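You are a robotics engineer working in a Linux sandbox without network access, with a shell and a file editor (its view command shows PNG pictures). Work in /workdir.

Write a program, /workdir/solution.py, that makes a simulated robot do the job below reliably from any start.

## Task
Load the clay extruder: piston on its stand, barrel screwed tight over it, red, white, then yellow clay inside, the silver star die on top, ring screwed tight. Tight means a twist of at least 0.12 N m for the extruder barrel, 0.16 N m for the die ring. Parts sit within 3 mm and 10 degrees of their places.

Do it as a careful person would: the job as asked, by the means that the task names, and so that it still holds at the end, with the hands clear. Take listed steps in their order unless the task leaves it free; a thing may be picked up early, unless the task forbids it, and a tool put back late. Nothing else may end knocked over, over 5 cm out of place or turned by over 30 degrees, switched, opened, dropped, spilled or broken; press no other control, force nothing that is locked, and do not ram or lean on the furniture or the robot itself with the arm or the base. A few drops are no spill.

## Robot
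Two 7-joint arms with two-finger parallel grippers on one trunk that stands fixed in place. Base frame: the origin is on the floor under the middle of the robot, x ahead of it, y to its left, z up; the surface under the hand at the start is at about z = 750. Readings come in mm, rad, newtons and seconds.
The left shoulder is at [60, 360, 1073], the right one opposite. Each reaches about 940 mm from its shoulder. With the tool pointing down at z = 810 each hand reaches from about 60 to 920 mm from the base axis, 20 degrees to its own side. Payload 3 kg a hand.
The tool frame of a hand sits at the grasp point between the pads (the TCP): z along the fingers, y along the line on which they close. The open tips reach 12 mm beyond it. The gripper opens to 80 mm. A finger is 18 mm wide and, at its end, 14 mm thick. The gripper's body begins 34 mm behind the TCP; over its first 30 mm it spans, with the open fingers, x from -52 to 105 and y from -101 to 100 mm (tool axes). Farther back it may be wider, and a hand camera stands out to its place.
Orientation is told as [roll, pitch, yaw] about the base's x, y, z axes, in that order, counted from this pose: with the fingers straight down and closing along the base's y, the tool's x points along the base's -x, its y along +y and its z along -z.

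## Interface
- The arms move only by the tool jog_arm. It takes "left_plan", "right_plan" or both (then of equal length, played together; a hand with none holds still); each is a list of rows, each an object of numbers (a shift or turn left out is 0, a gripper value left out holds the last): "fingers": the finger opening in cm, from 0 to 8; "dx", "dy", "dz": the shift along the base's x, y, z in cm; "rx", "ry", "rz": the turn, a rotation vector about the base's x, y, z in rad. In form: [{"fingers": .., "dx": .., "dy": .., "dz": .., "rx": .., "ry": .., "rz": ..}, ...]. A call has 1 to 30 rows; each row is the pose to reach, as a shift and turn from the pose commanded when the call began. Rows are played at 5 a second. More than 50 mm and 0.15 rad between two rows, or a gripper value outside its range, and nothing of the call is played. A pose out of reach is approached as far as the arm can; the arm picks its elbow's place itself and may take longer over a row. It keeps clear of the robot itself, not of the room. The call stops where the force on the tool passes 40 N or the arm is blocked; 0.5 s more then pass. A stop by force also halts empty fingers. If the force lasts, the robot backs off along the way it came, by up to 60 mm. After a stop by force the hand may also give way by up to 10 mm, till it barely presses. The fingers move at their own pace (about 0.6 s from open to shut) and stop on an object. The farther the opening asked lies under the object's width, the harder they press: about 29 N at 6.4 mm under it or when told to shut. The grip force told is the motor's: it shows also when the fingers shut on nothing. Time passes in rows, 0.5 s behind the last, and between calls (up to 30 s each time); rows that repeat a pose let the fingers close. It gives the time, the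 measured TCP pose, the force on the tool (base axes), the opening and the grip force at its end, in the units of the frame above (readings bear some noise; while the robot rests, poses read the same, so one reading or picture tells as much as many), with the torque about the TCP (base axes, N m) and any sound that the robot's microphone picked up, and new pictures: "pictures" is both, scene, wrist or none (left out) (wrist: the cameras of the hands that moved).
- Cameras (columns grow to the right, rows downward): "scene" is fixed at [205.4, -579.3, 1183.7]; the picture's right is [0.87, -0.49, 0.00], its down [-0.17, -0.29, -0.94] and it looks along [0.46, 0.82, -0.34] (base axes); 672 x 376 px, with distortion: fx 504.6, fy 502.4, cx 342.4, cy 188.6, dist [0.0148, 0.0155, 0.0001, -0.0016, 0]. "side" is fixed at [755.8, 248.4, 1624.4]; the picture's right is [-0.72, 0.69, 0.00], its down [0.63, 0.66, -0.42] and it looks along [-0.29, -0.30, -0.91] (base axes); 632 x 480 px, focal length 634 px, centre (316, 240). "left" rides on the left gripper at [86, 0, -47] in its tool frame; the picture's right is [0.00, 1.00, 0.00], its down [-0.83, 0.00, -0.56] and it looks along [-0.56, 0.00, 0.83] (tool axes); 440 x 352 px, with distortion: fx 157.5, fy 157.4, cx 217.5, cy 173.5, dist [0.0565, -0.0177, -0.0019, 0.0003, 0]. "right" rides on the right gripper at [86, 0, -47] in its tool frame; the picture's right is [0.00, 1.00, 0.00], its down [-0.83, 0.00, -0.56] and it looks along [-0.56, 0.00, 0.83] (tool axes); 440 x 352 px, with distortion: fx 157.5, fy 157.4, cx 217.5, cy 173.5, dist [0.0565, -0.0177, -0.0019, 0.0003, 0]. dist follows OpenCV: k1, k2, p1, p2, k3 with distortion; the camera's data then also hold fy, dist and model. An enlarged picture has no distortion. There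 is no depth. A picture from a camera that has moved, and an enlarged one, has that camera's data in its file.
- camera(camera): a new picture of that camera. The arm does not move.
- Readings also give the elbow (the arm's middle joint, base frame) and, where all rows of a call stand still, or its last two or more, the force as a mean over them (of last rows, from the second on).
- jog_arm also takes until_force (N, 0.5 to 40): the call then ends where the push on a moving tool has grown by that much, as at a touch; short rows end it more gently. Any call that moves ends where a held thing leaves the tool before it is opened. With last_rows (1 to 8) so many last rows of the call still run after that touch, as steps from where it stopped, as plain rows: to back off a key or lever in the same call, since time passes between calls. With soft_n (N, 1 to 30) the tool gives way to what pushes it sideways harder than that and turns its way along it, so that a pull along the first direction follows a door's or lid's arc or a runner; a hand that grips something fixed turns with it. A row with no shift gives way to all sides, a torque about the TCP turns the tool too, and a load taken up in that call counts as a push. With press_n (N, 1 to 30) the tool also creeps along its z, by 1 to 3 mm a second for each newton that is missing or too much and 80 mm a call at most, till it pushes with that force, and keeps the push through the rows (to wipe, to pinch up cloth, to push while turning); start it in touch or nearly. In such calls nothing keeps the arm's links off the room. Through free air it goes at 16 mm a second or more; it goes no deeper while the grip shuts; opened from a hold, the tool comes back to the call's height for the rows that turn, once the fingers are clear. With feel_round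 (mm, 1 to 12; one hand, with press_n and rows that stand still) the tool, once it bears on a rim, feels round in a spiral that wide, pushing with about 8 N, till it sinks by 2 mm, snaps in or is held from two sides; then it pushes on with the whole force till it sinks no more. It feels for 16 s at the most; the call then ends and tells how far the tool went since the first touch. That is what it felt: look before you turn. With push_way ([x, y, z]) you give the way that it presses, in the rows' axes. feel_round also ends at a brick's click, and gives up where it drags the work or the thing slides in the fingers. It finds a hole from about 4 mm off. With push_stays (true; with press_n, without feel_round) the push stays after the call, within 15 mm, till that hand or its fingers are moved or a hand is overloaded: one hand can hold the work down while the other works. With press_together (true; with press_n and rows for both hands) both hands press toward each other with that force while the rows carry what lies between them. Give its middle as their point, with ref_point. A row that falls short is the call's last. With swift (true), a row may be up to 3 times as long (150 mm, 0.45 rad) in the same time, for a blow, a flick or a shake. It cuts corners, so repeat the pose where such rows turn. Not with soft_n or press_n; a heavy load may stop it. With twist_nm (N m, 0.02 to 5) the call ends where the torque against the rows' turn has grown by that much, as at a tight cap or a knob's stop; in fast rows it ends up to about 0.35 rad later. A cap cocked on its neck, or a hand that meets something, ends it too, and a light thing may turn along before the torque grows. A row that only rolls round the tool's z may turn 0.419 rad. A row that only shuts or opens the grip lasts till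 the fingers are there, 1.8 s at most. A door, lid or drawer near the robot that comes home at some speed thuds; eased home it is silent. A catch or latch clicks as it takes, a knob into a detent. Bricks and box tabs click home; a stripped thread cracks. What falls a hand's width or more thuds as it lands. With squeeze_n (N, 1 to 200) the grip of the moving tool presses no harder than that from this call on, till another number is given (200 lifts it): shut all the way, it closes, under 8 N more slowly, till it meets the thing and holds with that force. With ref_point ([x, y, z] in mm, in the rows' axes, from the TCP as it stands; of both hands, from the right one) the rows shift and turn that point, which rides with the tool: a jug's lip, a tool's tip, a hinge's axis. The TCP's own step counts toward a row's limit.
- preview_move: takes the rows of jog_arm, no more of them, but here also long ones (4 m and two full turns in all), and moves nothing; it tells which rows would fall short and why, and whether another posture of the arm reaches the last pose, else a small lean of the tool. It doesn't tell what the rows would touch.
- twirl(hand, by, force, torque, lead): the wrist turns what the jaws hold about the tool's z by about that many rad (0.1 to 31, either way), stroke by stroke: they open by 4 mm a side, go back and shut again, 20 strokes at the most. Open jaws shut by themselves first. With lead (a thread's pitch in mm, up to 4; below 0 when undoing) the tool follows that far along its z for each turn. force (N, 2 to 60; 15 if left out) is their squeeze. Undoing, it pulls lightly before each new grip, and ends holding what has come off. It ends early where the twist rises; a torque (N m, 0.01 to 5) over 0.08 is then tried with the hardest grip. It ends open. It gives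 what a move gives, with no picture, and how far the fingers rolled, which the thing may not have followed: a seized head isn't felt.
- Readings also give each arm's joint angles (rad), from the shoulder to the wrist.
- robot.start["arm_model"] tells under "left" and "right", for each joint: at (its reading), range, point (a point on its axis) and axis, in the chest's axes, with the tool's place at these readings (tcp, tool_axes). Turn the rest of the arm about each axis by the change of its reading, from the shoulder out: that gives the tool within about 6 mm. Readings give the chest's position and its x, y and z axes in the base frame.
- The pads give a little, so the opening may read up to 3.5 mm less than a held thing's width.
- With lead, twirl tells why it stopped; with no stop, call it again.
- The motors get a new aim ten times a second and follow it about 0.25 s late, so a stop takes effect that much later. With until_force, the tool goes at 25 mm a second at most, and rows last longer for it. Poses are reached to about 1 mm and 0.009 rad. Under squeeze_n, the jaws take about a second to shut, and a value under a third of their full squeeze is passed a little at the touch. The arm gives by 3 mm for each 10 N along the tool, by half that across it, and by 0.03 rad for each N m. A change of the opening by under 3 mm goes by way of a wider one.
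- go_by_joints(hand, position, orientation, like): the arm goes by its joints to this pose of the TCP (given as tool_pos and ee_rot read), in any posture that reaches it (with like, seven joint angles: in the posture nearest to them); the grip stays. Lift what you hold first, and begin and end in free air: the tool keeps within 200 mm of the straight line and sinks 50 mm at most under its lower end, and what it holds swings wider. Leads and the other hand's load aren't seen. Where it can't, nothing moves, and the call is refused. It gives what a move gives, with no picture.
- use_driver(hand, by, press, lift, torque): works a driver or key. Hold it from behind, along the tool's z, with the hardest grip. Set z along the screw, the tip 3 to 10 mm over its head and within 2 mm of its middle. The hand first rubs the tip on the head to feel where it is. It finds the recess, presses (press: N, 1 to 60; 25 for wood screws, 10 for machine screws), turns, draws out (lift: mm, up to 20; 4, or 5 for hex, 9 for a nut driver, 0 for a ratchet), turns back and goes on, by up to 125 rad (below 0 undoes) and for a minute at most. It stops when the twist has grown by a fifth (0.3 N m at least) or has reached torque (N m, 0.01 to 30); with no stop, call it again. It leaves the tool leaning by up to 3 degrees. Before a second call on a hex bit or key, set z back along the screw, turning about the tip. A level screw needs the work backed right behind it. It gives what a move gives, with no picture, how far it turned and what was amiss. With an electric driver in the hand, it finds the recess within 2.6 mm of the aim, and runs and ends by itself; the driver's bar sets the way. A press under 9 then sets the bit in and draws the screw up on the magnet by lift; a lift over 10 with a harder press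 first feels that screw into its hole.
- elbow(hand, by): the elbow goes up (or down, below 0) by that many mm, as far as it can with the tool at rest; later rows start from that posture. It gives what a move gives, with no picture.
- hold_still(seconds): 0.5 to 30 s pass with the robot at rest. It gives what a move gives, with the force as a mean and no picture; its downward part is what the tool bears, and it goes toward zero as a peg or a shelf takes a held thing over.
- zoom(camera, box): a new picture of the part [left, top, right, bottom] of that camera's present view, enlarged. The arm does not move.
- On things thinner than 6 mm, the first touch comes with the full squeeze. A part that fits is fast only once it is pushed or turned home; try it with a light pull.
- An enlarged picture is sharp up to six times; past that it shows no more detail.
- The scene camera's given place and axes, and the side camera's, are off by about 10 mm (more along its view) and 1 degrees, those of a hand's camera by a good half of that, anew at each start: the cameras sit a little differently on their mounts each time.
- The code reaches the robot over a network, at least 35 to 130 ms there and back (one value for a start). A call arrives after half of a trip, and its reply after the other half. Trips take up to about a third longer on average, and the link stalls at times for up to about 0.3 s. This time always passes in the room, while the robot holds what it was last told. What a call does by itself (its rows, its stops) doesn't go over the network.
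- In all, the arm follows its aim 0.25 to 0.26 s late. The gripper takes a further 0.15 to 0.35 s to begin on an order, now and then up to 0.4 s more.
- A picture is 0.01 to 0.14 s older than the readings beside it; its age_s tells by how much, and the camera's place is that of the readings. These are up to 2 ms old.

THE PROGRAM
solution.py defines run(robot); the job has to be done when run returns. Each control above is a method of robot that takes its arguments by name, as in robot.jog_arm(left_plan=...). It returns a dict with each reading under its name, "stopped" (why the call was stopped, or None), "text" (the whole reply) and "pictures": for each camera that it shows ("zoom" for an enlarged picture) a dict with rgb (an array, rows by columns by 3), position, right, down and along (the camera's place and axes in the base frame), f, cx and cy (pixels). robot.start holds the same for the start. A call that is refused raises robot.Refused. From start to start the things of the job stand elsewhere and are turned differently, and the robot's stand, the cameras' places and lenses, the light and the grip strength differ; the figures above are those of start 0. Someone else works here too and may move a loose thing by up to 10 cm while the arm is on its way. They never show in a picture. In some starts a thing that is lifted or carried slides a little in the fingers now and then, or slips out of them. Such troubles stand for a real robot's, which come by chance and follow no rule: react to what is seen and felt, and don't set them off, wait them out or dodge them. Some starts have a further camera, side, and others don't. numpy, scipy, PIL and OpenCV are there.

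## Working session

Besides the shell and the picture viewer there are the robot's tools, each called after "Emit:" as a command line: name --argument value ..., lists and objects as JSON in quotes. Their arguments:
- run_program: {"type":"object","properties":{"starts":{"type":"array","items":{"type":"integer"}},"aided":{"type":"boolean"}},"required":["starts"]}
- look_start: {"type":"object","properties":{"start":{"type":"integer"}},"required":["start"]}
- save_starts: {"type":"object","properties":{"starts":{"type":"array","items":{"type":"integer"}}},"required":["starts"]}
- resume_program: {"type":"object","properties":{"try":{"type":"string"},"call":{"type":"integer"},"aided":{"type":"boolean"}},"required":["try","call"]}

Start 0 reads:
time_s: 0.0
left_tool_pos: [539.6, 274.8, 1116.1]
left_ee_rot: [0.0, 0.0, 0.0]
left_force: [-0.5, 0.7, 0.7]
left_moment: [0.0, -0.02, -0.02]
left_width: 79.9
left_finger_force: 0.0
left_joint angles: [0.082, -0.213, 0.087, 2.19, 0.021, 1.164, 0.159]
left_elbow: [75.1, 352.6, 1398.6]
right_tool_pos: [565.7, -210.7, 1097.0]
right_ee_rot: [0.0, 0.001, 0.0]
right_force: [-0.2, -0.2, 0.9]
right_moment: [-0.01, -0.01, -0.03]
right_width: 80.1
right_finger_force: 0.1
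right_joint angles: [0.195, -0.08, 0.091, 2.094, 0.009, 1.126, 0.281]
right_elbow: [115.1, -340.5, 1393.9]
chest position: [-0.0, -0.1, 1073.1]
chest axes: [[1.0, -0.0002, 0.0], [0.0002, 1.0, 0.0], [0.0, 0.0, 1.0]]
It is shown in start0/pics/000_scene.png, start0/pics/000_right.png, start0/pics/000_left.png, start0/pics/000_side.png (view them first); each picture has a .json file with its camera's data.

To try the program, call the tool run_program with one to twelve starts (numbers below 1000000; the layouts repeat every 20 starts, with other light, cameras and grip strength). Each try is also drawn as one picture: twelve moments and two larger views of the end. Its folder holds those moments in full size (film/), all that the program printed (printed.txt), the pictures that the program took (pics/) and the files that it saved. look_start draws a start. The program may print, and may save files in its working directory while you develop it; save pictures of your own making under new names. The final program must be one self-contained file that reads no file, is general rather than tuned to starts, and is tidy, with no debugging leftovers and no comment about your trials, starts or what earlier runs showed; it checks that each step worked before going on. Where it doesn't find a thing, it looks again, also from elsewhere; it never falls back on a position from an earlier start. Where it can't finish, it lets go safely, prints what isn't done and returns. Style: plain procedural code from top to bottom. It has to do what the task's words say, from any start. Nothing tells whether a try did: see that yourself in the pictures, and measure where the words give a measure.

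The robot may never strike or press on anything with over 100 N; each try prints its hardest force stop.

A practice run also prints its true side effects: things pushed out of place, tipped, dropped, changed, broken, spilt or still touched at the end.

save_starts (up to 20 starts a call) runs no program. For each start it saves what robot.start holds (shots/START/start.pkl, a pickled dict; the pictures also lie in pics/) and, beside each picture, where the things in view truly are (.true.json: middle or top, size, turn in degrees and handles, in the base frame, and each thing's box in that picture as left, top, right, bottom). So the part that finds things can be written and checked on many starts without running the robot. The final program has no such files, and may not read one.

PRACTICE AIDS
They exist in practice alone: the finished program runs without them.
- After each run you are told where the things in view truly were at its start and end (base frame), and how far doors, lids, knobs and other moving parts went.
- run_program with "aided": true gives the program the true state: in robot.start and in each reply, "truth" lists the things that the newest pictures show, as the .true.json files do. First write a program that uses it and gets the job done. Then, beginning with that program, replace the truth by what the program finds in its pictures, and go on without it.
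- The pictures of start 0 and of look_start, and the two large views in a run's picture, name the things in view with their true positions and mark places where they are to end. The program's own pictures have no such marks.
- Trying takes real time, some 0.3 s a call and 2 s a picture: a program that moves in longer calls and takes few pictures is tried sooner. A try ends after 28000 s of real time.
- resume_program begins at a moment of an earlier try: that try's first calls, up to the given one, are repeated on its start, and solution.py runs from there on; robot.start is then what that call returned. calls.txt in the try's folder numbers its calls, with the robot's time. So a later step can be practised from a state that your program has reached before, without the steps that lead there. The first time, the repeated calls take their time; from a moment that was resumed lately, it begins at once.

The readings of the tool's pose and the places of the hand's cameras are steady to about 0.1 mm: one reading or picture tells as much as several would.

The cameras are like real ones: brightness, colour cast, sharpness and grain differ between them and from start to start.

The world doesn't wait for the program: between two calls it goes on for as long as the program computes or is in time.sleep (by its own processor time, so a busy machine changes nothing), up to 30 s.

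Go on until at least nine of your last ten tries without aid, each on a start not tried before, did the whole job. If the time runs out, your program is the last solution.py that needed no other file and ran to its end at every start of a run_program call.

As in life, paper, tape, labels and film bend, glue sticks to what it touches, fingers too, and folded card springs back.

```bash
cd /workdir; ls -laR . | head -50; cat start0/pics/*.json; nproc; free -g; python3 -c "import cv2, scipy, numpy; print(cv2.__version__, scipy.__version__, numpy.__version__)"
```

```text
.:
total 16
drwxr-xr-x  4 agent agent 4096 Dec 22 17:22 .
drwxr-xr-x 22 root  root  4096 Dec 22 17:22 ..
drwxr-xr-x  2 agent agent 4096 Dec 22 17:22 pics
drwxr-xr-x  3 agent agent 4096 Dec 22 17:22 start0

./pics:
total 8
drwxr-xr-x 2 agent agent 4096 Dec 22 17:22 .
drwxr-xr-x 4 agent agent 4096 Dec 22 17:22 ..

./start0:
total 12
drwxr-xr-x 3 agent agent 4096 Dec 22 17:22 .
drwxr-xr-x 4 agent agent 4096 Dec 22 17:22 ..
drwxr-xr-x 2 agent agent 4096 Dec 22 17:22 pics

./start0/pics:
total 1144
drwxr-xr-x 2 agent agent   4096 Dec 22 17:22 .
drwxr-xr-x 3 agent agent   4096 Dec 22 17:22 ..
-rw-r--r-- 1 agent agent    272 Jan  1  1970 000_left.json
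-rw-r--r-- 1 agent agent 215901 Jan  1  1970 000_left.png
-rw-r--r-- 1 agent agent    270 Jan  1  1970 000_right.json
-rw-r--r-- 1 agent agent 204311 Jan  1  1970 000_right.png
-rw-r--r-- 1 agent agent    275 Jan  1  1970 000_scene.json
-rw-r--r-- 1 agent agent 313197 Jan  1  1970 000_scene.png
-rw-r--r-- 1 agent agent    194 Jan  1  1970 000_side.json
-rw-r--r-- 1 agent agent 408495 Jan  1  1970 000_side.png
{"position": [453.9, 274.8, 1164.2], "right": [-0.0004, 1.0, 0.0004], "down": [0.8275, 0.0001, 0.5615], "along": [0.5615, 0.0006, -0.8275], "f": 157.5, "cx": 217.5, "cy": 173.5, "fy": 157.4, "dist": [0.0565, -0.0177, -0.0019, 0.0003, 0], "model": "radial", "age_s": 0.042}{"position": [480.7, -210.6, 1144.6], "right": [-0.0003, 1.0, 0.0003], "down": [0.8273, 0.0, 0.5617], "along": [0.5617, 0.0004, -0.8273], "f": 157.5, "cx": 217.5, "cy": 173.5, "fy": 157.4, "dist": [0.0565, -0.0177, -0.0019, 0.0003, 0], "model": "radial", "age_s": 0.034}{"position": [205.4, -579.3, 1183.7], "right": [0.8705, -0.4922, 0.0], "down": [-0.1664, -0.2943, -0.9411], "along": [0.4632, 0.8192, -0.3381], "f": 504.6, "cx": 342.4, "cy": 188.6, "fy": 502.4, "dist": [0.0148, 0.0155, 0.0001, -0.0016, 0], "model": "radial", "age_s": 0.049}{"position": [755.8, 248.4, 1624.4], "right": [-0.7233, 0.6906, 0.0], "down": [0.628, 0.6577, -0.416], "along": [-0.2873, -0.3009, -0.9094], "f": 634.3, "cx": 316.0, "cy": 240.0, "age_s": 0.046}2
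               total        used        free      shared  buff/cache   available
Mem:               3           0           3           0           0           3
Swap:              0           0           0
4.12.0 1.16.1 2.3.5
```

View /workdir/start0/pics/000_scene.png

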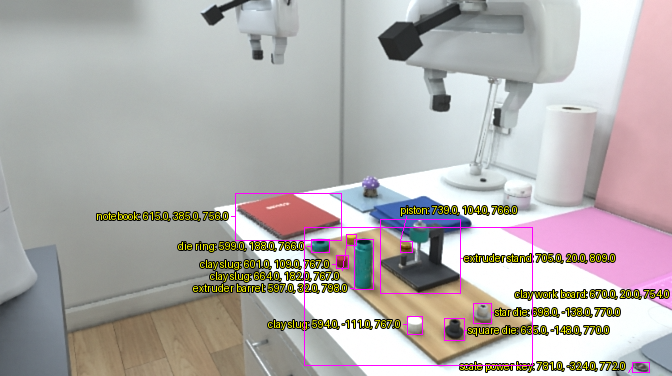

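View /workdir/start0/pics/000_side.png

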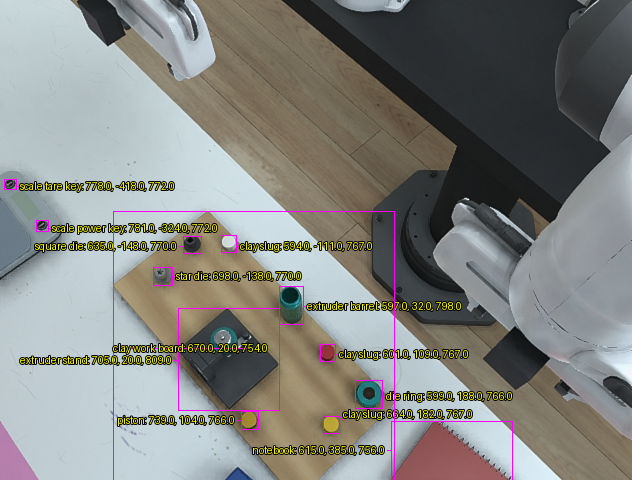

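View /workdir/start0/pics/000_left.png

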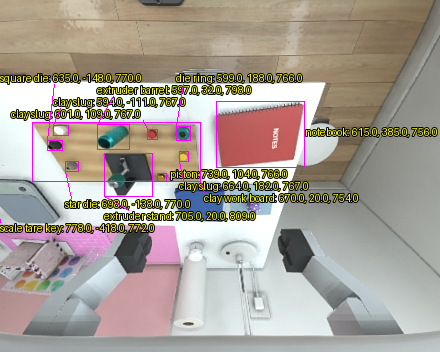

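View /workdir/start0/pics/000_right.png

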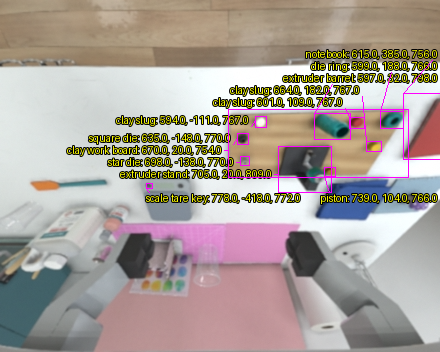

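Emit:
save_starts --starts '[0,1,2,3,4,5,6,7,8,9,10,11,12,13,14,15,16,17,18,19]'

```text
shots/0: start.pkl, pics/000_scene.true.json, pics/000_right.true.json, pics/000_left.true.json, pics/000_side.true.json
shots/1: start.pkl, pics/000_scene.true.json, pics/000_right.true.json, pics/000_left.true.json, pics/000_side.true.json
shots/2: start.pkl, pics/000_scene.true.json, pics/000_right.true.json, pics/000_left.true.json, pics/000_side.true.json
shots/3: start.pkl, pics/000_scene.true.json, pics/000_right.true.json, pics/000_left.true.json, pics/000_side.true.json
shots/4: start.pkl, pics/000_scene.true.json, pics/000_right.true.json, pics/000_left.true.json, pics/000_side.true.json
shots/5: start.pkl, pics/000_scene.true.json, pics/000_right.true.json, pics/000_left.true.json, pics/000_side.true.json
shots/6: start.pkl, pics/000_scene.true.json, pics/000_right.true.json, pics/000_left.true.json, pics/000_side.true.json
shots/7: start.pkl, pics/000_scene.true.json, pics/000_right.true.json, pics/000_left.true.json, pics/000_side.true.json
shots/8: start.pkl, pics/000_scene.true.json, pics/000_right.true.json, pics/000_left.true.json, pics/000_side.true.json
shots/9: start.pkl, pics/000_scene.true.json, pics/000_right.true.json, pics/000_left.true.json, pics/000_side.true.json
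shots/10: start.pkl, pics/000_scene.true.json, pics/000_right.true.json, pics/000_left.true.json, pics/000_side.true.json
shots/11: start.pkl, pics/000_scene.true.json, pics/000_right.true.json, pics/000_left.true.json, pics/000_side.true.json
shots/12: start.pkl, pics/000_scene.true.json, pics/000_right.true.json, pics/000_left.true.json, pics/000_side.true.json
shots/13: start.pkl, pics/000_scene.true.json, pics/000_right.true.json, pics/000_left.true.json, pics/000_side.true.json
shots/14: start.pkl, pics/000_scene.true.json, pics/000_right.true.json, pics/000_left.true.json, pics/000_side.true.json
shots/15: start.pkl, pics/000_scene.true.json, pics/000_right.true.json, pics/000_left.true.json, pics/000_side.true.json
shots/16: start.pkl, pics/000_scene.true.json, pics/000_right.true.json, pics/000_left.true.json, pics/000_side.true.json
shots/17: start.pkl, pics/000_scene.true.json, pics/000_right.true.json, pics/000_left.true.json, pics/000_side.true.json
shots/18: start.pkl, pics/000_scene.true.json, pics/000_right.true.json, pics/000_left.true.json, pics/000_side.true.json
shots/19: start.pkl, pics/000_scene.true.json, pics/000_right.true.json, pics/000_left.true.json, pics/000_side.true.json
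```

```bash
cd /workdir; ls shots/0 shots/0/pics; cat shots/0/pics/000_side.true.json; echo; python3 -c "
import pickle
d=pickle.load(open('shots/0/start.pkl','rb'))
for k,v in d.items():
    if k=='pictures':
        for c,p in v.items(): print(c,{a:(b if a!='rgb' else b.shape) for a,b in p.items()})
    else: print(k, repr(v))
"
```

```text
shots/0:
pics
start.pkl

shots/0/pics:
000_left.json
000_left.png
000_left.true.json
000_right.json
000_right.png
000_right.true.json
000_scene.json
000_scene.png
000_scene.true.json
000_side.json
000_side.png
000_side.true.json
{"time_s": 0.0, "things": [{"name": "piston", "centre": [739.0, 104.0, 766.0], "size": [22.0, 22.0, 14.0], "yaw": 81.0, "tilt": 0, "foot_top_z": [759.0, 773.0], "box": [241, 411, 258, 429]}, {"name": "clay slug", "centre": [601.0, 109.0, 767.0], "size": [21.0, 21.0, 16.0], "yaw": -100.0, "tilt": 0, "foot_top_z": [759.0, 775.0], "box": [320, 344, 335, 361]}, {"name": "clay slug", "centre": [594.0, -111.0, 767.0], "size": [21.0, 21.0, 16.0], "yaw": -56.0, "tilt": 0, "foot_top_z": [759.0, 775.0], "box": [221, 235, 236, 252]}, {"name": "clay slug", "centre": [664.0, 182.0, 767.0], "size": [21.0, 21.0, 16.0], "yaw": -147.0, "tilt": 0, "foot_top_z": [759.0, 775.0], "box": [323, 416, 339, 433]}, {"name": "star die", "centre": [698.0, -138.0, 770.0], "size": [26.0, 26.0, 22.0], "yaw": -134.0, "tilt": 0, "foot_top_z": [759.0, 781.0], "box": [153, 267, 172, 285]}, {"name": "extruder barrel", "centre": [597.0, 32.0, 798.0], "size": [30.0, 30.0, 79.0], "yaw": -24.0, "tilt": 0, "foot_top_z": [759.0, 838.0], "box": [279, 286, 303, 324]}, {"name": "die ring", "centre": [599.0, 188.0, 766.0], "size": [36.0, 36.0, 14.0], "yaw": -43.0, "tilt": 0, "foot_top_z": [759.0, 773.0], "box": [355, 380, 382, 408]}, {"name": "square die",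 "centre": [635.0, -148.0, 770.0], "size": [26.0, 26.0, 22.0], "yaw": -90.0, "tilt": 0, "foot_top_z": [759.0, 781.0], "box": [183, 236, 201, 253]}, {"name": "notebook", "centre": [615.0, 385.0, 756.0], "size": [155.0, 210.0, 13.0], "yaw": 7.0, "tilt": 0, "foot_top_z": [750.0, 763.0], "box": [391, 421, 512, 480]}, {"name": "scale power key", "centre": [781.0, -324.0, 772.0], "handles": [[781.0, -324.0, 773.0]], "moves": "slides", "axis": [0.0, 0.0, -1.0], "now": -0.0, "shut_open": [0.0, 2.0], "box": [36, 220, 48, 231]}, {"name": "extruder stand", "centre": [705.0, 20.0, 809.0], "size": [110.0, 90.0, 101.0], "yaw": -90.0, "tilt": 0, "foot_top_z": [759.0, 860.0], "box": [178, 308, 279, 410]}, {"name": "clay work board", "centre": [670.0, 20.0, 754.0], "size": [400.0, 180.0, 9.0], "yaw": -90.0, "tilt": 0, "foot_top_z": [750.0, 759.0], "box": [113, 211, 394, 480]}, {"name": "scale tare key", "centre": [778.0, -418.0, 772.0], "handles": [[778.0, -418.0, 773.0]], "moves": "slides", "axis": [0.0, 0.0, -1.0], "now": -0.0, "shut_open": [0.0, 2.0], "box": [4, 179, 16, 189]}]}
stopped None
text 'time_s: 0.0\nleft_tool_pos: [539.6, 274.8, 1116.1]\nleft_ee_rot: [0.0, 0.0, 0.0]\nleft_force: [-0.5, 0.7, 0.7]\nleft_moment: [0.0, -0.02, -0.02]\nleft_width: 79.9\nleft_finger_force: 0.0\nleft_joint angles: [0.082, -0.213, 0.087, 2.19, 0.021, 1.164, 0.159]\nleft_elbow: [75.1, 352.6, 1398.6]\nright_tool_pos: [565.7, -210.7, 1097.0]\nright_ee_rot: [0.0, 0.001, 0.0]\nright_force: [-0.2, -0.2, 0.9]\nright_moment: [-0.01, -0.01, -0.03]\nright_width: 80.1\nright_finger_force: 0.1\nright_joint angles: [0.195, -0.08, 0.091, 2.094, 0.009, 1.126, 0.281]\nright_elbow: [115.1, -340.5, 1393.9]\nchest position: [-0.0, -0.1, 1073.1]\nchest axes: [[1.0, -0.0002, 0.0], [0.0002, 1.0, 0.0], [0.0, 0.0, 1.0]]'
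time_s 0.0
left_tool_pos [539.6, 274.8, 1116.1]
left_ee_rot [0.0, 0.0, 0.0]
left_force [-0.5, 0.7, 0.7]
left_moment [0.0, -0.02, -0.02]
left_width 79.9
left_finger_force 0.0
left_joint angles [0.082, -0.213, 0.087, 2.19, 0.021, 1.164, 0.159]
left_elbow [75.1, 352.6, 1398.6]
right_tool_pos [565.7, -210.7, 1097.0]
right_ee_rot [0.0, 0.001, 0.0]
right_force [-0.2, -0.2, 0.9]
right_moment [-0.01, -0.01, -0.03]
right_width 80.1
right_finger_force 0.1
right_joint angles [0.195, -0.08, 0.091, 2.094, 0.009, 1.126, 0.281]
right_elbow [115.1, -340.5, 1393.9]
chest position [-0.0, -0.1, 1073.1]
chest axes [[1.0, -0.0002, 0.0], [0.0002, 1.0, 0.0], [0.0, 0.0, 1.0]]
scene {'position': array([ 205.4, -579.3, 1183.7]), 'right': array([ 0.8705, -0.4922,  0.    ]), 'down': array([-0.1664, -0.2943, -0.9411]), 'along': array([ 0.4632,  0.8192, -0.3381]), 'f': 504.6, 'cx': 342.4, 'cy': 188.6, 'fy': 502.4, 'dist': array([ 0.0148,  0.0155,  0.0001, -0.0016,  0.    ]), 'model': 'radial', 'age_s': 0.049, 'rgb': (376, 672, 3)}
right {'position': array([ 480.7, -210.6, 1144.6]), 'right': array([-3.e-04,  1.e+00,  3.e-04]), 'down': array([0.8273, 0.    , 0.5617]), 'along': array([ 5.617e-01,  4.000e-04, -8.273e-01]), 'f': 157.5, 'cx': 217.5, 'cy': 173.5, 'fy': 157.4, 'dist': array([ 0.0565, -0.0177, -0.0019,  0.0003,  0.    ]), 'model': 'radial', 'age_s': 0.034, 'rgb': (352, 440, 3)}
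left {'position': array([ 453.9,  274.8, 1164.2]), 'right': array([-4.e-04,  1.e+00,  4.e-04]), 'down': array([8.275e-01, 1.000e-04, 5.615e-01]), 'along': array([ 5.615e-01,  6.000e-04, -8.275e-01]), 'f': 157.5, 'cx': 217.5, 'cy': 173.5, 'fy': 157.4, 'dist': array([ 0.0565, -0.0177, -0.0019,  0.0003,  0.    ]), 'model': 'radial', 'age_s': 0.042, 'rgb': (352, 440, 3)}
side {'position': array([ 755.8,  248.4, 1624.4]), 'right': array([-0.7233,  0.6906,  0.    ]), 'down': array([ 0.628 ,  0.6577, -0.416 ]), 'along': array([-0.2873, -0.3009, -0.9094]), 'f': 634.3, 'cx': 316.0, 'cy': 240.0, 'age_s': 0.046, 'rgb': (480, 632, 3)}
arm_model {'left': {'at': [0.08238, -0.21363, 0.08709, 2.19056, 0.02007, 1.16413, 0.15952], 'range': [[-2.86234, 2.86234], [-1.72788, 1.72788], [-2.86234, 2.86234], [0.10472, 3.03687], [-2.86234, 2.86234], [-0.57596, 3.12414], [-3.64774, 2.07694]], 'point': [[60.0, 360.0, 0.0], [60.0, 360.0, 0.0], [-6.8, 365.5, 308.8], [72.7, 351.7, 326.2], [452.8, 288.9, 250.1], [452.8, 288.9, 250.1], [539.7, 274.9, 143.1]], 'axis': [[0.0, 0.0, -1.0], [0.0824, 0.9966, 0.0], [0.2113, -0.0175, -0.9773], [0.1668, 0.9858, 0.0185], [-0.9067, 0.146, 0.3956], [0.159, 0.9873, 0.0], [0.0001, 0.0, 1.0]], 'slides': [False, False, False, False, False, False, False], 'tcp': [539.7, 274.9, 43.1], 'tool_axes': [[-1.0, 0.0002, 0.0001], [0.0002, 1.0, 0.0], [-0.0001, 0.0, -1.0]]}, 'right': {'at': [0.1953, -0.07976, 0.08988, 2.0944, 0.00785, 1.12644, 0.2817], 'range': [[-2.86234, 2.86234], [-1.72788, 1.72788], [-2.86234, 2.86234], [0.10472, 3.03687], [-2.86234, 2.86234], [-0.57596, 3.12414], [-3.64774, 2.07694]], 'point': [[60.0, -360.0, 0.0], [60.0, -360.0, 0.0], [35.3, -364.9, 315.0], [114.2, -341.7, 321.5], [481.1, -234.9, 231.0], [481.1, -234.9, 231.0], [565.7, -210.4, 124.0]], 'axis':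 [[0.0, 0.0, 1.0], [-0.1941, 0.981, 0.0], [-0.0782, -0.0155, 0.9968], [-0.2811, 0.9596, -0.0072], [0.8674, 0.2509, -0.4297], [-0.2779, 0.9606, 0.0], [0.0001, 0.0, -1.0]], 'slides': [False, False, False, False, False, False, False], 'tcp': [565.7, -210.4, 24.0], 'tool_axes': [[-1.0, 0.0001, -0.0001], [0.0001, 1.0, 0.0], [0.0001, 0.0, -1.0]]}}
```

```bash
cd /workdir; python3 -c "
import pickle,json,glob
for s in range(20):
    T={}
    for c in ['side','left','right','scene']:
        for t in json.load(open(f'shots/{s}/pics/000_{c}.true.json'))['things']:
            T[(t['name'],tuple(t['centre']))]=t
    d=pickle.load(open(f'shots/{s}/start.pkl','rb'))
    print(s, d['left_tool_pos'], d['right_tool_pos'], d['chest position'], list(d['pictures']))
    for k,t in sorted(T.items()):
        if 'size' in t: print('    ',t['name'],t['centre'],t['size'],t['yaw'],t['foot_top_z'])
" > /tmp/all.txt; head -60 /tmp/all.txt; grep -E "^[0-9]" /tmp/all.txt; grep stand /tmp/all.txt; grep board /tmp/all.txt;  awk '/^ /{sub(/\[.*/,""); print}' /tmp/all.txt | sort | uniq -c
```

```text
0 [539.6, 274.8, 1116.1] [565.7, -210.7, 1097.0] [-0.0, -0.1, 1073.1] ['scene', 'right', 'left', 'side']
     clay slug [594.0, -111.0, 767.0] [21.0, 21.0, 16.0] -56.0 [759.0, 775.0]
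     clay slug [601.0, 109.0, 767.0] [21.0, 21.0, 16.0] -100.0 [759.0, 775.0]
     clay slug [664.0, 182.0, 767.0] [21.0, 21.0, 16.0] -147.0 [759.0, 775.0]
     clay work board [670.0, 20.0, 754.0] [400.0, 180.0, 9.0] -90.0 [750.0, 759.0]
     die ring [599.0, 188.0, 766.0] [36.0, 36.0, 14.0] -43.0 [759.0, 773.0]
     extruder barrel [597.0, 32.0, 798.0] [30.0, 30.0, 79.0] -24.0 [759.0, 838.0]
     extruder stand [705.0, 20.0, 809.0] [110.0, 90.0, 101.0] -90.0 [759.0, 860.0]
     notebook [615.0, 385.0, 756.0] [155.0, 210.0, 13.0] 7.0 [750.0, 763.0]
     piston [739.0, 104.0, 766.0] [22.0, 22.0, 14.0] 81.0 [759.0, 773.0]
     square die [635.0, -148.0, 770.0] [26.0, 26.0, 22.0] -90.0 [759.0, 781.0]
     star die [698.0, -138.0, 770.0] [26.0, 26.0, 22.0] -134.0 [759.0, 781.0]
1 [520.9, 121.4, 1052.1] [506.9, -225.4, 1047.7] [-0.1, -0.1, 1073.0] ['scene', 'right', 'left', 'side']
     clay slug [592.0, -124.0, 767.0] [21.0, 21.0, 16.0] -20.0 [759.0, 775.0]
     clay slug [606.0, 15.0, 767.0] [21.0, 21.0, 16.0] -6.0 [759.0, 775.0]
     clay slug [658.0, -124.0, 767.0] [21.0, 21.0, 16.0] -112.0 [759.0, 775.0]
     clay work board [670.0, -30.0, 754.0] [400.0, 180.0, 9.0] -90.0 [750.0, 759.0]
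     die ring [744.0, 96.0, 766.0] [36.0, 36.0, 14.0] -4.0 [759.0, 773.0]
     extruder barrel [666.0, 84.0, 798.0] [30.0, 30.0, 79.0] 104.0 [759.0, 838.0]
     extruder stand [705.0, -30.0, 809.0] [110.0, 90.0, 101.0] -90.0 [759.0, 860.0]
     notebook [615.0, 335.0, 756.0] [155.0, 210.0, 13.0] 7.0 [750.0, 763.0]
     piston [605.0, -49.0, 766.0] [22.0, 22.0, 14.0] -86.0 [759.0, 773.0]
     square die [635.0, -198.0, 770.0] [26.0, 26.0, 22.0] -90.0 [759.0, 781.0]
     star die [678.0, -174.0, 770.0] [26.0, 26.0, 22.0] -72.0 [759.0, 781.0]
2 [568.6, 220.1, 1029.8] [505.9, -146.3, 1030.0] [0.0, 0.0, 1072.9] ['scene', 'right', 'left', 'side']
     baking tile [850.0, 400.0, 753.0] [150.0, 150.0, 7.0] -87.0 [750.0, 757.0]
     clay slug [610.0, 23.0, 767.0] [21.0, 21.0, 16.0] -144.0 [759.0, 775.0]
     clay slug [676.0, 139.0, 767.0] [21.0, 21.0, 16.0] -142.0 [759.0, 775.0]
     clay slug [720.0, -151.0, 767.0] [21.0, 21.0, 16.0] -83.0 [759.0, 775.0]
     clay work board [670.0, 20.0, 754.0] [400.0, 180.0, 9.0] -90.0 [750.0, 759.0]
     die ring [609.0, 87.0, 766.0] [36.0, 36.0, 14.0] 12.0 [759.0, 773.0]
     extruder barrel [723.0, 131.0, 798.0] [30.0, 30.0, 79.0] -112.0 [759.0, 838.0]
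     extruder stand [705.0, 20.0, 809.0] [110.0, 90.0, 101.0] -90.0 [759.0, 860.0]
     notebook [615.0, 385.0, 756.0] [155.0, 210.0, 13.0] 7.0 [750.0, 763.0]
     piston [593.0, 148.0, 766.0] [22.0, 22.0, 14.0] 100.0 [759.0, 773.0]
     square die [635.0, -148.0, 770.0] [26.0, 26.0, 22.0] -90.0 [759.0, 781.0]
     star die [621.0, -83.0, 770.0] [26.0, 26.0, 22.0] -16.0 [759.0, 781.0]
     unbaked clay toadstool [850.0, 400.0, 782.0] [45.0, 45.0, 49.0] -70.0 [757.0, 806.0]
3 [630.7, 261.7, 1042.6] [651.2, -216.5, 1025.5] [0.0, 0.1, 1073.1] ['scene', 'right', 'left', 'side']
     clay slug [617.0, -11.0, 767.0] [21.0, 21.0, 16.0] -164.0 [759.0, 775.0]
     clay slug [622.0, -70.0, 767.0] [21.0, 21.0, 16.0] 131.0 [759.0, 775.0]
     clay slug [694.0, -71.0, 767.0] [21.0, 21.0, 16.0] -12.0 [759.0, 775.0]
     clay work board [670.0, 20.0, 754.0] [400.0, 180.0, 9.0] -90.0 [750.0, 759.0]
     die ring [668.0, 118.0, 766.0] [36.0, 36.0, 14.0] 73.0 [759.0, 773.0]
     digital scale [848.0, -373.0, 762.0] [145.0, 185.0, 25.0] -92.0 [750.0, 775.0]
     extruder barrel [734.0, 170.0, 798.0] [30.0, 30.0, 79.0] 36.0 [759.0, 838.0]
     extruder stand [705.0, 20.0, 809.0] [110.0, 90.0, 101.0] -90.0 [759.0, 860.0]
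     notebook [615.0, 385.0, 756.0] [155.0, 210.0, 13.0] 7.0 [750.0, 763.0]
     piston [606.0, 47.0, 766.0] [22.0, 22.0, 14.0] 68.0 [759.0, 773.0]
     square die [635.0, -148.0, 770.0] [26.0, 26.0, 22.0] -90.0 [759.0, 781.0]
     star die [727.0, -128.0, 770.0] [26.0, 26.0, 22.0] -158.0 [759.0, 781.0]
     unbaked clay toadstool [850.0, 400.0, 782.0] [45.0, 45.0, 49.0] -70.0 [757.0, 806.0]
4 [466.9, 217.2, 1080.8] [479.1, -256.8, 1075.6] [-0.0, -0.0, 1073.0] ['scene', 'right', 'left', 'side']
     clay slug [603.0, -45.0, 767.0] [21.0, 21.0, 16.0] 32.0 [759.0, 775.0]
     clay slug [621.0, 39.0, 767.0] [21.0, 21.0, 16.0] -145.0 [759.0, 775.0]
     clay slug [632.0, -3.0, 767.0] [21.0, 21.0, 16.0] 18.0 [759.0, 775.0]
     clay work board [670.0, 20.0, 754.0] [400.0, 180.0, 9.0] -90.0 [750.0, 759.0]
     die ring [670.0, 188.0, 766.0] [36.0, 36.0, 14.0] -90.0 [759.0, 773.0]
     extruder barrel [604.0, 103.0, 798.0] [30.0, 30.0, 79.0] -85.0 [759.0, 838.0]
     extruder stand [705.0, 20.0, 809.0] [110.0, 90.0, 101.0] -90.0 [759.0, 860.0]
0 [539.6, 274.8, 1116.1] [565.7, -210.7, 1097.0] [-0.0, -0.1, 1073.1] ['scene', 'right', 'left', 'side']
1 [520.9, 121.4, 1052.1] [506.9, -225.4, 1047.7] [-0.1, -0.1, 1073.0] ['scene', 'right', 'left', 'side']
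2 [568.6, 220.1, 1029.8] [505.9, -146.3, 1030.0] [0.0, 0.0, 1072.9] ['scene', 'right', 'left', 'side']
3 [630.7, 261.7, 1042.6] [651.2, -216.5, 1025.5] [0.0, 0.1, 1073.1] ['scene', 'right', 'left', 'side']
4 [466.9, 217.2, 1080.8] [479.1, -256.8, 1075.6] [-0.0, -0.0, 1073.0] ['scene', 'right', 'left', 'side']
5 [487.7, 216.7, 1027.9] [503.6, -129.9, 1088.0] [-0.0, 0.2, 1073.0] ['scene', 'right', 'left', 'side']
6 [652.2, 123.7, 1046.5] [502.7, -320.3, 1054.6] [-0.2, 0.2, 1073.0] ['scene', 'right', 'left', 'side']
7 [471.4, 207.9, 1024.5] [573.7, -196.1, 1119.7] [0.0, -0.0, 1073.0] ['scene', 'right', 'left', 'side']
8 [541.9, 155.1, 1058.7] [488.2, -193.4, 1064.4] [0.0, 0.1, 1072.9] ['scene', 'right', 'left', 'side']
9 [630.0, 209.0, 1074.1] [523.8, -226.2, 1041.7] [0.1, -0.1, 1073.1] ['scene', 'right', 'left', 'side']
10 [610.6, 295.7, 1092.3] [572.4, -215.9, 1081.7] [0.1, 0.1, 1073.0] ['scene', 'right', 'left', 'side']
11 [552.2, 283.5, 1090.1] [640.8, -192.2, 1094.1] [0.1, 0.0, 1073.2] ['scene', 'right', 'left', 'side']
12 [610.8, 134.7, 1119.3] [585.3, -256.5, 1058.5] [-0.1, -0.0, 1073.0] ['scene', 'right', 'left', 'side']
13 [507.7, 135.9, 1070.4] [528.0, -249.5, 1025.4] [0.0, -0.1, 1072.9] ['scene', 'right', 'left', 'side']
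14 [489.3, 239.4, 1075.2] [544.0, -276.8, 1116.5] [0.2, -0.0, 1073.1] ['scene', 'right', 'left', 'side']
15 [535.8, 284.9, 1027.6] [627.3, -275.3, 1083.9] [-0.1, 0.1, 1072.9] ['scene', 'right', 'left', 'side']
16 [653.9, 224.9, 1092.6] [503.1, -212.4, 1104.7] [0.1, 0.2, 1073.0] ['scene', 'right', 'left', 'side']
17 [503.1, 278.4, 1041.2] [547.2, -272.5, 1012.7] [-0.1, 0.1, 1073.2] ['scene', 'right', 'left', 'side']
18 [525.4, 221.8, 1065.1] [582.2, -285.4, 1077.6] [-0.1, 0.1, 1073.0] ['scene', 'right', 'left', 'side']
19 [481.9, 276.5, 1086.8] [503.1, -115.3, 1089.8] [-0.1, -0.1, 1072.8] ['scene', 'right', 'left', 'side']
     extruder stand [705.0, 20.0, 809.0] [110.0, 90.0, 101.0] -90.0 [759.0, 860.0]
     extruder stand [705.0, -30.0, 809.0] [110.0, 90.0, 101.0] -90.0 [759.0, 860.0]
     extruder stand [705.0, 20.0, 809.0] [110.0, 90.0, 101.0] -90.0 [759.0, 860.0]
     extruder stand [705.0, 20.0, 809.0] [110.0, 90.0, 101.0] -90.0 [759.0, 860.0]
     extruder stand [705.0, 20.0, 809.0] [110.0, 90.0, 101.0] -90.0 [759.0, 860.0]
     extruder stand [705.0, 20.0, 809.0] [110.0, 90.0, 101.0] -90.0 [759.0, 860.0]
     extruder stand [705.0, -80.0, 809.0] [110.0, 90.0, 101.0] -90.0 [759.0, 860.0]
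     extruder stand [705.0, 20.0, 809.0] [110.0, 90.0, 101.0] -90.0 [759.0, 860.0]
     extruder stand [705.0, -30.0, 809.0] [110.0, 90.0, 101.0] -90.0 [759.0, 860.0]
     extruder stand [705.0, 20.0, 809.0] [110.0, 90.0, 101.0] -90.0 [759.0, 860.0]
     extruder stand [705.0, 20.0, 809.0] [110.0, 90.0, 101.0] -90.0 [759.0, 860.0]
     extruder stand [705.0, -30.0, 809.0] [110.0, 90.0, 101.0] -90.0 [759.0, 860.0]
     extruder stand [705.0, -30.0, 809.0] [110.0, 90.0, 101.0] -90.0 [759.0, 860.0]
     extruder stand [705.0, -80.0, 809.0] [110.0, 90.0, 101.0] -90.0 [759.0, 860.0]
     extruder stand [705.0, 20.0, 809.0] [110.0, 90.0, 101.0] -90.0 [759.0, 860.0]
     extruder stand [705.0, 20.0, 809.0] [110.0, 90.0, 101.0] -90.0 [759.0, 860.0]
     extruder stand [705.0, 20.0, 809.0] [110.0, 90.0, 101.0] -90.0 [759.0, 860.0]
     extruder stand [705.0, 20.0, 809.0] [110.0, 90.0, 101.0] -90.0 [759.0, 860.0]
     extruder stand [705.0, 20.0, 809.0] [110.0, 90.0, 101.0] -90.0 [759.0, 860.0]
     extruder stand [705.0, 70.0, 809.0] [110.0, 90.0, 101.0] -90.0 [759.0, 860.0]
     clay work board [670.0, 20.0, 754.0] [400.0, 180.0, 9.0] -90.0 [750.0, 759.0]
     clay work board [670.0, -30.0, 754.0] [400.0, 180.0, 9.0] -90.0 [750.0, 759.0]
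     clay work board [670.0, 20.0, 754.0] [400.0, 180.0, 9.0] -90.0 [750.0, 759.0]
     clay work board [670.0, 20.0, 754.0] [400.0, 180.0, 9.0] -90.0 [750.0, 759.0]
     clay work board [670.0, 20.0, 754.0] [400.0, 180.0, 9.0] -90.0 [750.0, 759.0]
     clay work board [670.0, 20.0, 754.0] [400.0, 180.0, 9.0] -90.0 [750.0, 759.0]
     clay work board [670.0, -80.0, 754.0] [400.0, 180.0, 9.0] -90.0 [750.0, 759.0]
     clay work board [670.0, 20.0, 754.0] [400.0, 180.0, 9.0] -90.0 [750.0, 759.0]
     clay work board [670.0, -30.0, 754.0] [400.0, 180.0, 9.0] -90.0 [750.0, 759.0]
     clay work board [670.0, 20.0, 754.0] [400.0, 180.0, 9.0] -90.0 [750.0, 759.0]
     clay work board [670.0, 20.0, 754.0] [400.0, 180.0, 9.0] -90.0 [750.0, 759.0]
     clay work board [670.0, -30.0, 754.0] [400.0, 180.0, 9.0] -90.0 [750.0, 759.0]
     clay work board [670.0, -30.0, 754.0] [400.0, 180.0, 9.0] -90.0 [750.0, 759.0]
     clay work board [670.0, -80.0, 754.0] [400.0, 180.0, 9.0] -90.0 [750.0, 759.0]
     clay work board [670.0, 20.0, 754.0] [400.0, 180.0, 9.0] -90.0 [750.0, 759.0]
     clay work board [670.0, 20.0, 754.0] [400.0, 180.0, 9.0] -90.0 [750.0, 759.0]
     clay work board [670.0, 20.0, 754.0] [400.0, 180.0, 9.0] -90.0 [750.0, 759.0]
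     clay work board [670.0, 20.0, 754.0] [400.0, 180.0, 9.0] -90.0 [750.0, 759.0]
     clay work board [670.0, 20.0, 754.0] [400.0, 180.0, 9.0] -90.0 [750.0, 759.0]
     clay work board [670.0, 70.0, 754.0] [400.0, 180.0, 9.0] -90.0 [750.0, 759.0]
      5      baking tile 
     60      clay slug 
     20      clay work board 
     20      die ring 
      5      digital scale 
     20      extruder barrel 
     20      extruder stand 
     20      notebook 
     20      piston 
     20      square die 
     20      star die 
      8      unbaked clay toadstool 
```

```bash
cd /workdir; mkdir -p dev view; python3 -c "
import pickle,cv2,numpy as np
ims=[]
for s in range(20):
    d=pickle.load(open(f'shots/{s}/start.pkl','rb'))
    im=d['pictures']['scene']['rgb'][:,:,::-1]
    im=cv2.resize(im,(448,250)).copy()
    cv2.putText(im,str(s),(5,20),0,0.7,(0,0,255),2)
    ims.append(im)
cv2.imwrite('view/scenes.png',np.vstack([np.hstack(ims[i*4:i*4+4]) for i in range(5)]))
"
```

```text
(no output)
```

View /workdir/view/scenes.png

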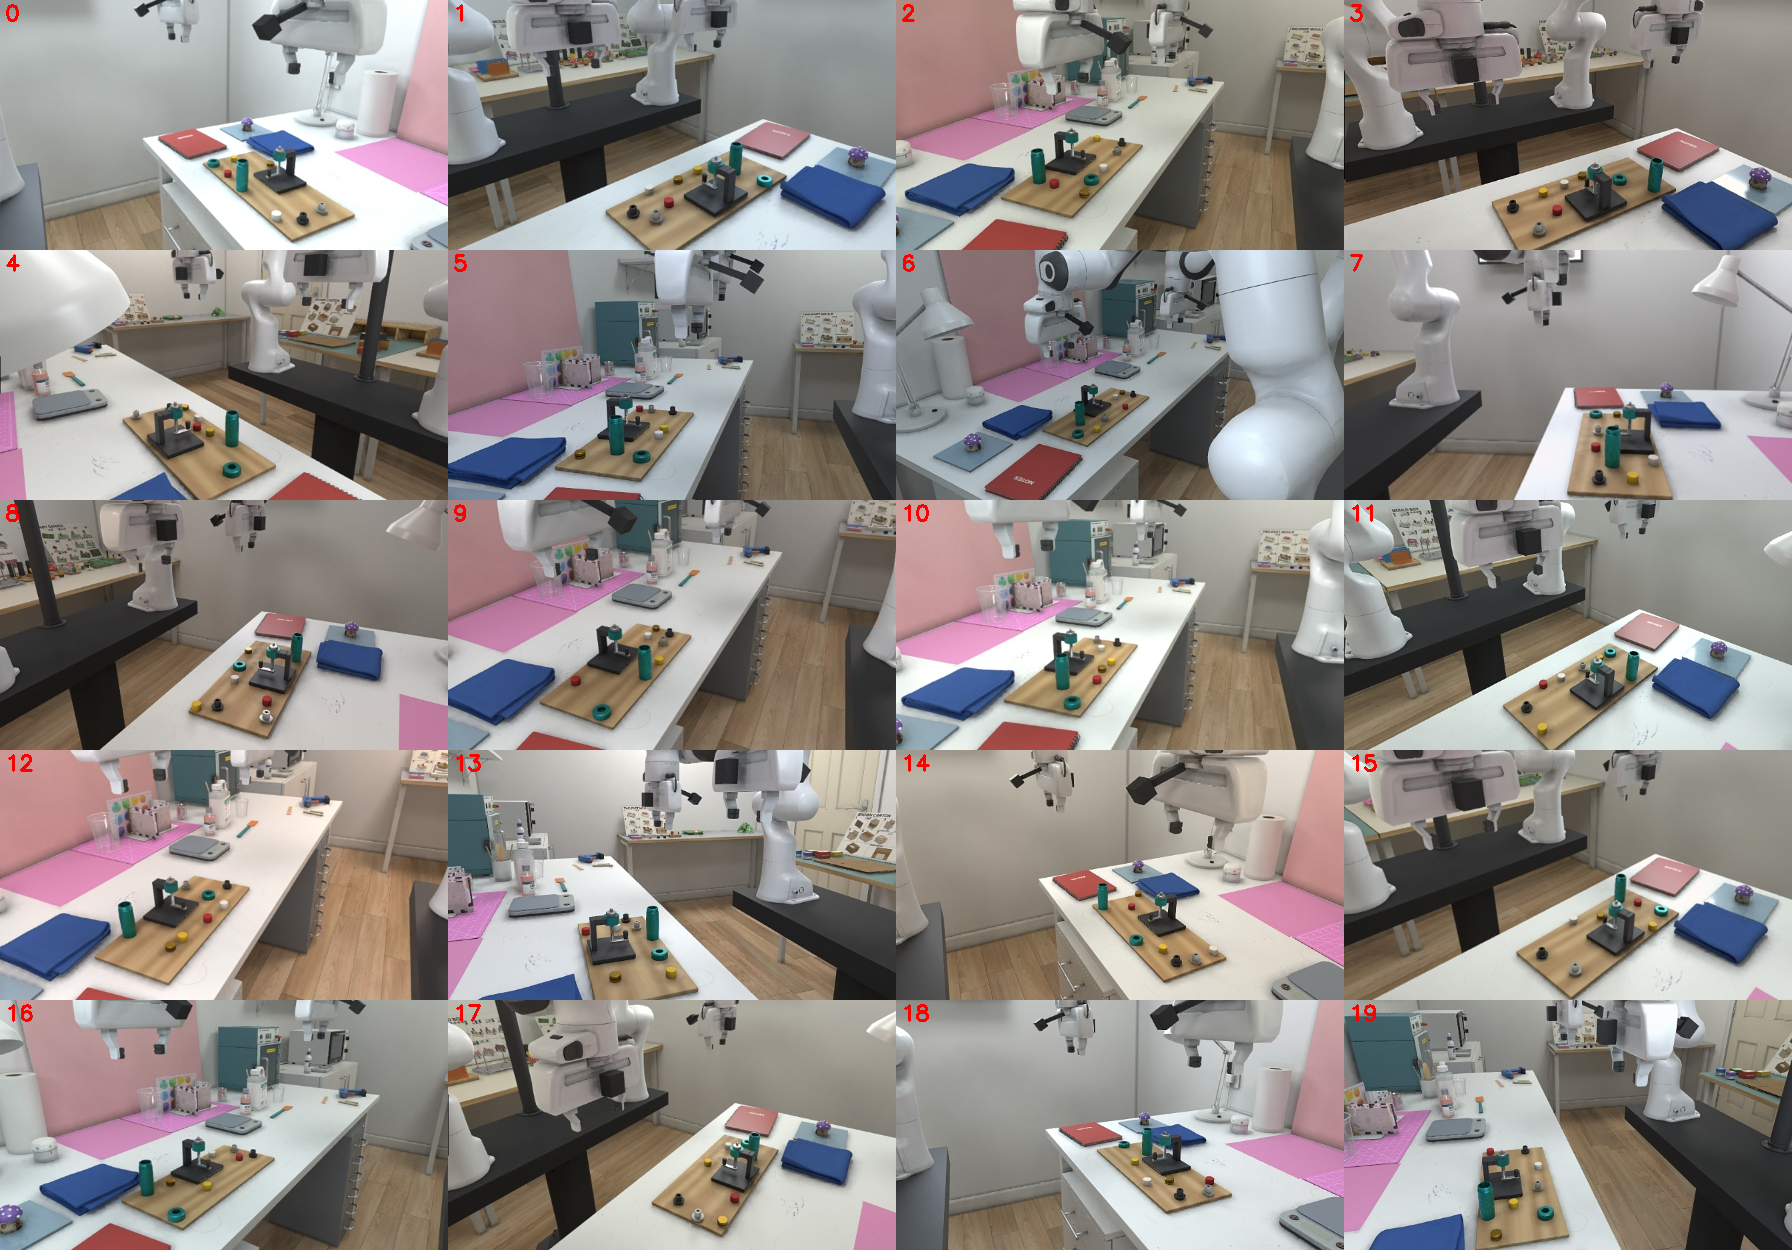

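```bash
cd /workdir; cat > dev/base.py <<'EOF'
import numpy as np, cv2, pickle
from scipy.spatial.transform import Rotation as Rot

def goto(robot, st, hand, pos, rpy=(0,0,0), fingers=None, step=40., **kw):
    p0=np.array(st[hand+'_tool_pos']); R0=Rot.from_euler('xyz',st[hand+'_ee_rot'])
    d=np.array(pos,float)-p0; rv=(Rot.from_euler('xyz',rpy)*R0.inv()).as_rotvec()
    n=int(max(1,np.ceil(np.linalg.norm(d)/step),np.ceil(np.linalg.norm(rv)/0.14)))
    rows=[]
    for i in range(1,n+1):
        a=i/n
        r=dict(dx=d[0]*a/10,dy=d[1]*a/10,dz=d[2]*a/10,rx=rv[0]*a,ry=rv[1]*a,rz=rv[2]*a)
        if fingers is not None: r['fingers']=fingers/10
        rows.append({k:float(v) for k,v in r.items()})
    return robot.jog_arm(**{hand+'_plan':rows},**kw)

def proj(pic,P):
    d=np.asarray(P,float)-pic['position']
    x=d@pic['right']/(d@pic['along']); y=d@pic['down']/(d@pic['along'])
    if 'dist' in pic:
        k1,k2,p1,p2,k3=pic['dist']; r2=x*x+y*y; g=1+k1*r2+k2*r2**2+k3*r2**3
        x,y=x*g+2*p1*x*y+p2*(r2+2*x*x), y*g+p1*(r2+2*y*y)+2*p2*x*y
    return np.stack([pic['cx']+pic['f']*x,pic['cy']+pic.get('fy',pic['f'])*y],-1)
EOF
cat dev/base.py > solution.py; cat >> solution.py <<'EOF'

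def zoom_at(robot,cam,pic,P,half):
    u,v=proj(pic,P); H,W=pic['rgb'].shape[:2]
    a=half*W/H
    box=[int(u-a),int(v-half),int(u+a),int(v+half)]
    r=robot.zoom(camera=cam,box=box)
    z=r['pictures']['zoom']
    print(cam,box,{k:(v if k!='rgb' else v.shape) for k,v in z.items()}, r['text'][:300])
    return z

def run(robot):
    st=robot.start
    print(st.get('truth'))
    pics=st['pictures']
    zoom_at(robot,'scene',pics['scene'],[705,20,815],45)
    zoom_at(robot,'side',pics['side'],[705,20,815],50)
    st=goto(robot,st,'right',[660,-10,930],pictures='wrist')
    print(st['text'])
    p=st['pictures']['right']
    zoom_at(robot,'right',p,[700,20,840],45)
    zoom_at(robot,'right',p,[597,32,830],45)
    st=goto(robot,st,'right',[690,-130,840],pictures='wrist')
    p=st['pictures']['right']
    zoom_at(robot,'right',p,[698,-138,770],30)
    zoom_at(robot,'right',p,[635,-148,770],30)
    zoom_at(robot,'right',p,[594,-111,770],30)
    st=goto(robot,st,'right',[600,-250,1000])
    st=goto(robot,st,'left',[600,200,900])
    st=goto(robot,st,'left',[600,188,830],pictures='wrist')
    p=st['pictures']['left']
    zoom_at(robot,'left',p,[599,188,766],30)
    zoom_at(robot,'left',p,[739,104,766],30)
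    zoom_at(robot,'left',p,[700,20,820],45)
    zoom_at(robot,'left',p,[597,32,800],45)
    st=goto(robot,st,'left',[600,188,920])
    st=goto(robot,st,'left',[739,110,900],pictures='wrist')
    p=st['pictures']['left']
    zoom_at(robot,'left',p,[739,104,766],30)
    zoom_at(robot,'left',p,[700,20,820],45)
EOF
```

```text
(no output)
```

Emit:
run_program --starts '[0]' --aided true

```text
start 0: the program crashed; ended at 11 s after 15 calls; force stops 0; side effects: none; picture: runs/002_start0/film.png
truly, at the start (base frame, mm): piston middle [739.0, 104.0, 766.0], turned 81.0 degrees; clay slug middle [601.0, 109.0, 767.0], turned -100.0 degrees; clay slug middle [594.0, -111.0, 767.0], turned -56.0 degrees; clay slug middle [664.0, 182.0, 767.0], turned -147.0 degrees; star die middle [698.0, -138.0, 770.0], turned -134.0 degrees; extruder barrel middle [597.0, 32.0, 798.0], turned -24.0 degrees; die ring middle [599.0, 188.0, 766.0], turned -43.0 degrees; square die middle [635.0, -148.0, 770.0], turned -90.0 degrees; notebook middle [615.0, 385.0, 756.0], turned 7.0 degrees; scale power key middle [781.0, -324.0, 772.0], slid to -0.0 (shut 0.0, open 2.0); extruder stand middle [705.0, 20.0, 809.0], turned -90.0 degrees; clay work board middle [670.0, 20.0, 754.0], turned -90.0 degrees; scale tare key middle [778.0, -418.0, 772.0], slid to -0.0 (shut 0.0, open 2.0)
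truly, at the end (base frame, mm): piston middle [739.0, 104.0, 766.0], turned 81.0 degrees; clay slug middle [601.0, 109.0, 767.0], turned -100.0 degrees; clay slug middle [594.0, -111.0, 767.0], turned -56.0 degrees; clay slug middle [664.0, 182.0, 767.0], turned -147.0 degrees; star die middle [698.0, -138.0, 770.0], turned -134.0 degrees; extruder barrel middle [597.0, 32.0, 798.0], turned -24.0 degrees; die ring middle [599.0, 188.0, 766.0], turned -43.0 degrees; clay work board middle [670.0, 20.0, 754.0], turned -90.0 degrees; extruder stand middle [705.0, 20.0, 809.0], turned -90.0 degrees; notebook middle [615.0, 385.0, 756.0], turned 7.0 degrees; square die middle [635.0, -148.0, 770.0], turned -90.0 degrees; microfibre cloth middle [865.0, 218.0, 761.0], its own corners [[789.0, 301.0, 753.0], [785.0, 291.0, 759.0], [773.0, 286.0, 762.0], [795.0, 302.0, 770.0]], 27% lying open; scale power key middle [781.0, -324.0, 772.0], slid to -0.0 (shut 0.0, open 2.0); unbaked clay toadstool middle [850.0, 400.0, 782.0], turned -70.0 degrees; scale tare key middle [778.0, -418.0, 772.0], slid to -0.0 (shut 0.0, open 2.0); baking tile middle [850.0, 400.0, 753.0], turned -87.0 degrees
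truly, parts that move: scale power key slides from 0 (shut) to 2 (open) mm: -0 at the start, -0 to -0 on the way, -0 at the end; scale tare key slides from 0 (shut) to 2 (open) mm: -0 at the start, -0 to -0 on the way, -0 at the end
8.276e-01]), 'f': 627.4, 'cx': 29.6, 'cy': 482.7, 'age_s': 0.041, 'rgb': (351, 440, 3)} 3.98 times; it has an f, cx and cy of its own
right [172, 156, 247, 216] {'position': array([ 603.5, -130.8,  886.7]), 'right': array([-4.e-04,  1.e+00,  5.e-04]), 'down': array([0.8275, 0.    , 0.5613]), 'along': array([ 5.613e-01,  6.000e-04, -8.275e-01]), 'f': 923.0, 'cx': 266.4, 'cy': 102.2, 'age_s': 0.053, 'rgb': (351, 440, 3)} 5.86 times; it has an f, cx and cy of its own
right [155, 88, 230, 148] {'position': array([ 603.5, -130.8,  886.7]), 'right': array([-3.e-04,  1.e+00,  5.e-04]), 'down': array([0.8276, 0.    , 0.5613]), 'along': array([ 5.613e-01,  6.000e-04, -8.276e-01]), 'f': 932.1, 'cx': 366.2, 'cy': 498.3, 'age_s': 0.037, 'rgb': (351, 440, 3)} 5.92 times; it has an f, cx and cy of its own
right [215, 12, 290, 72] {'position': array([ 603.5, -130.8,  886.7]), 'right': array([-3.e-04,  1.e+00,  5.e-04]), 'down': array([0.8275, 0.    , 0.5613]), 'along': array([ 5.613e-01,  6.000e-04, -8.275e-01]), 'f': 951.7, 'cx': 14.7, 'cy': 940.6, 'age_s': 0.031, 'rgb': (351, 440, 3)} 6.04 times; it has an f, cx and cy of its own
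left [180, 153, 255, 213] {'position': array([513.1, 187.5, 876.8]), 'right': array([-3.0e-04,  1.0e+00,  1.1e-03]), 'down': array([ 8.281e-01, -4.000e-04,  5.606e-01]), 'along': array([ 0.5606,  0.0011, -0.8281]), 'f': 921.7, 'cx': 219.9, 'cy': 119.9, 'age_s': 0.026, 'rgb': (351, 440, 3)} 5.85 times; it has an f, cx and cy of its own
left [118, 234, 193, 294] {'position': array([512.9, 187.6, 876.9]), 'right': array([-1.e-04,  1.e+00,  1.e-03]), 'down': array([ 8.278e-01, -4.000e-04,  5.611e-01]), 'along': array([ 0.5611,  0.0009, -0.8278]), 'f': 943.0, 'cx': 583.1, 'cy': -355.4, 'age_s': 0.023, 'rgb': (351, 440, 3)} 5.99 times; it has an f, cx and cy of its own
Traceback (most recent call last):
  File "solution.py", line 55, in run
    zoom_at(robot,'left',p,[700,20,820],45)
    ~~~~~~~^^^^^^^^^^^^^^^^^^^^^^^^^^^^^^^^
  File "solution.py", line 28, in zoom_at
    r=robot.zoom(camera=cam,box=box)
Refused: -19 is not a number from 0 to 440
```

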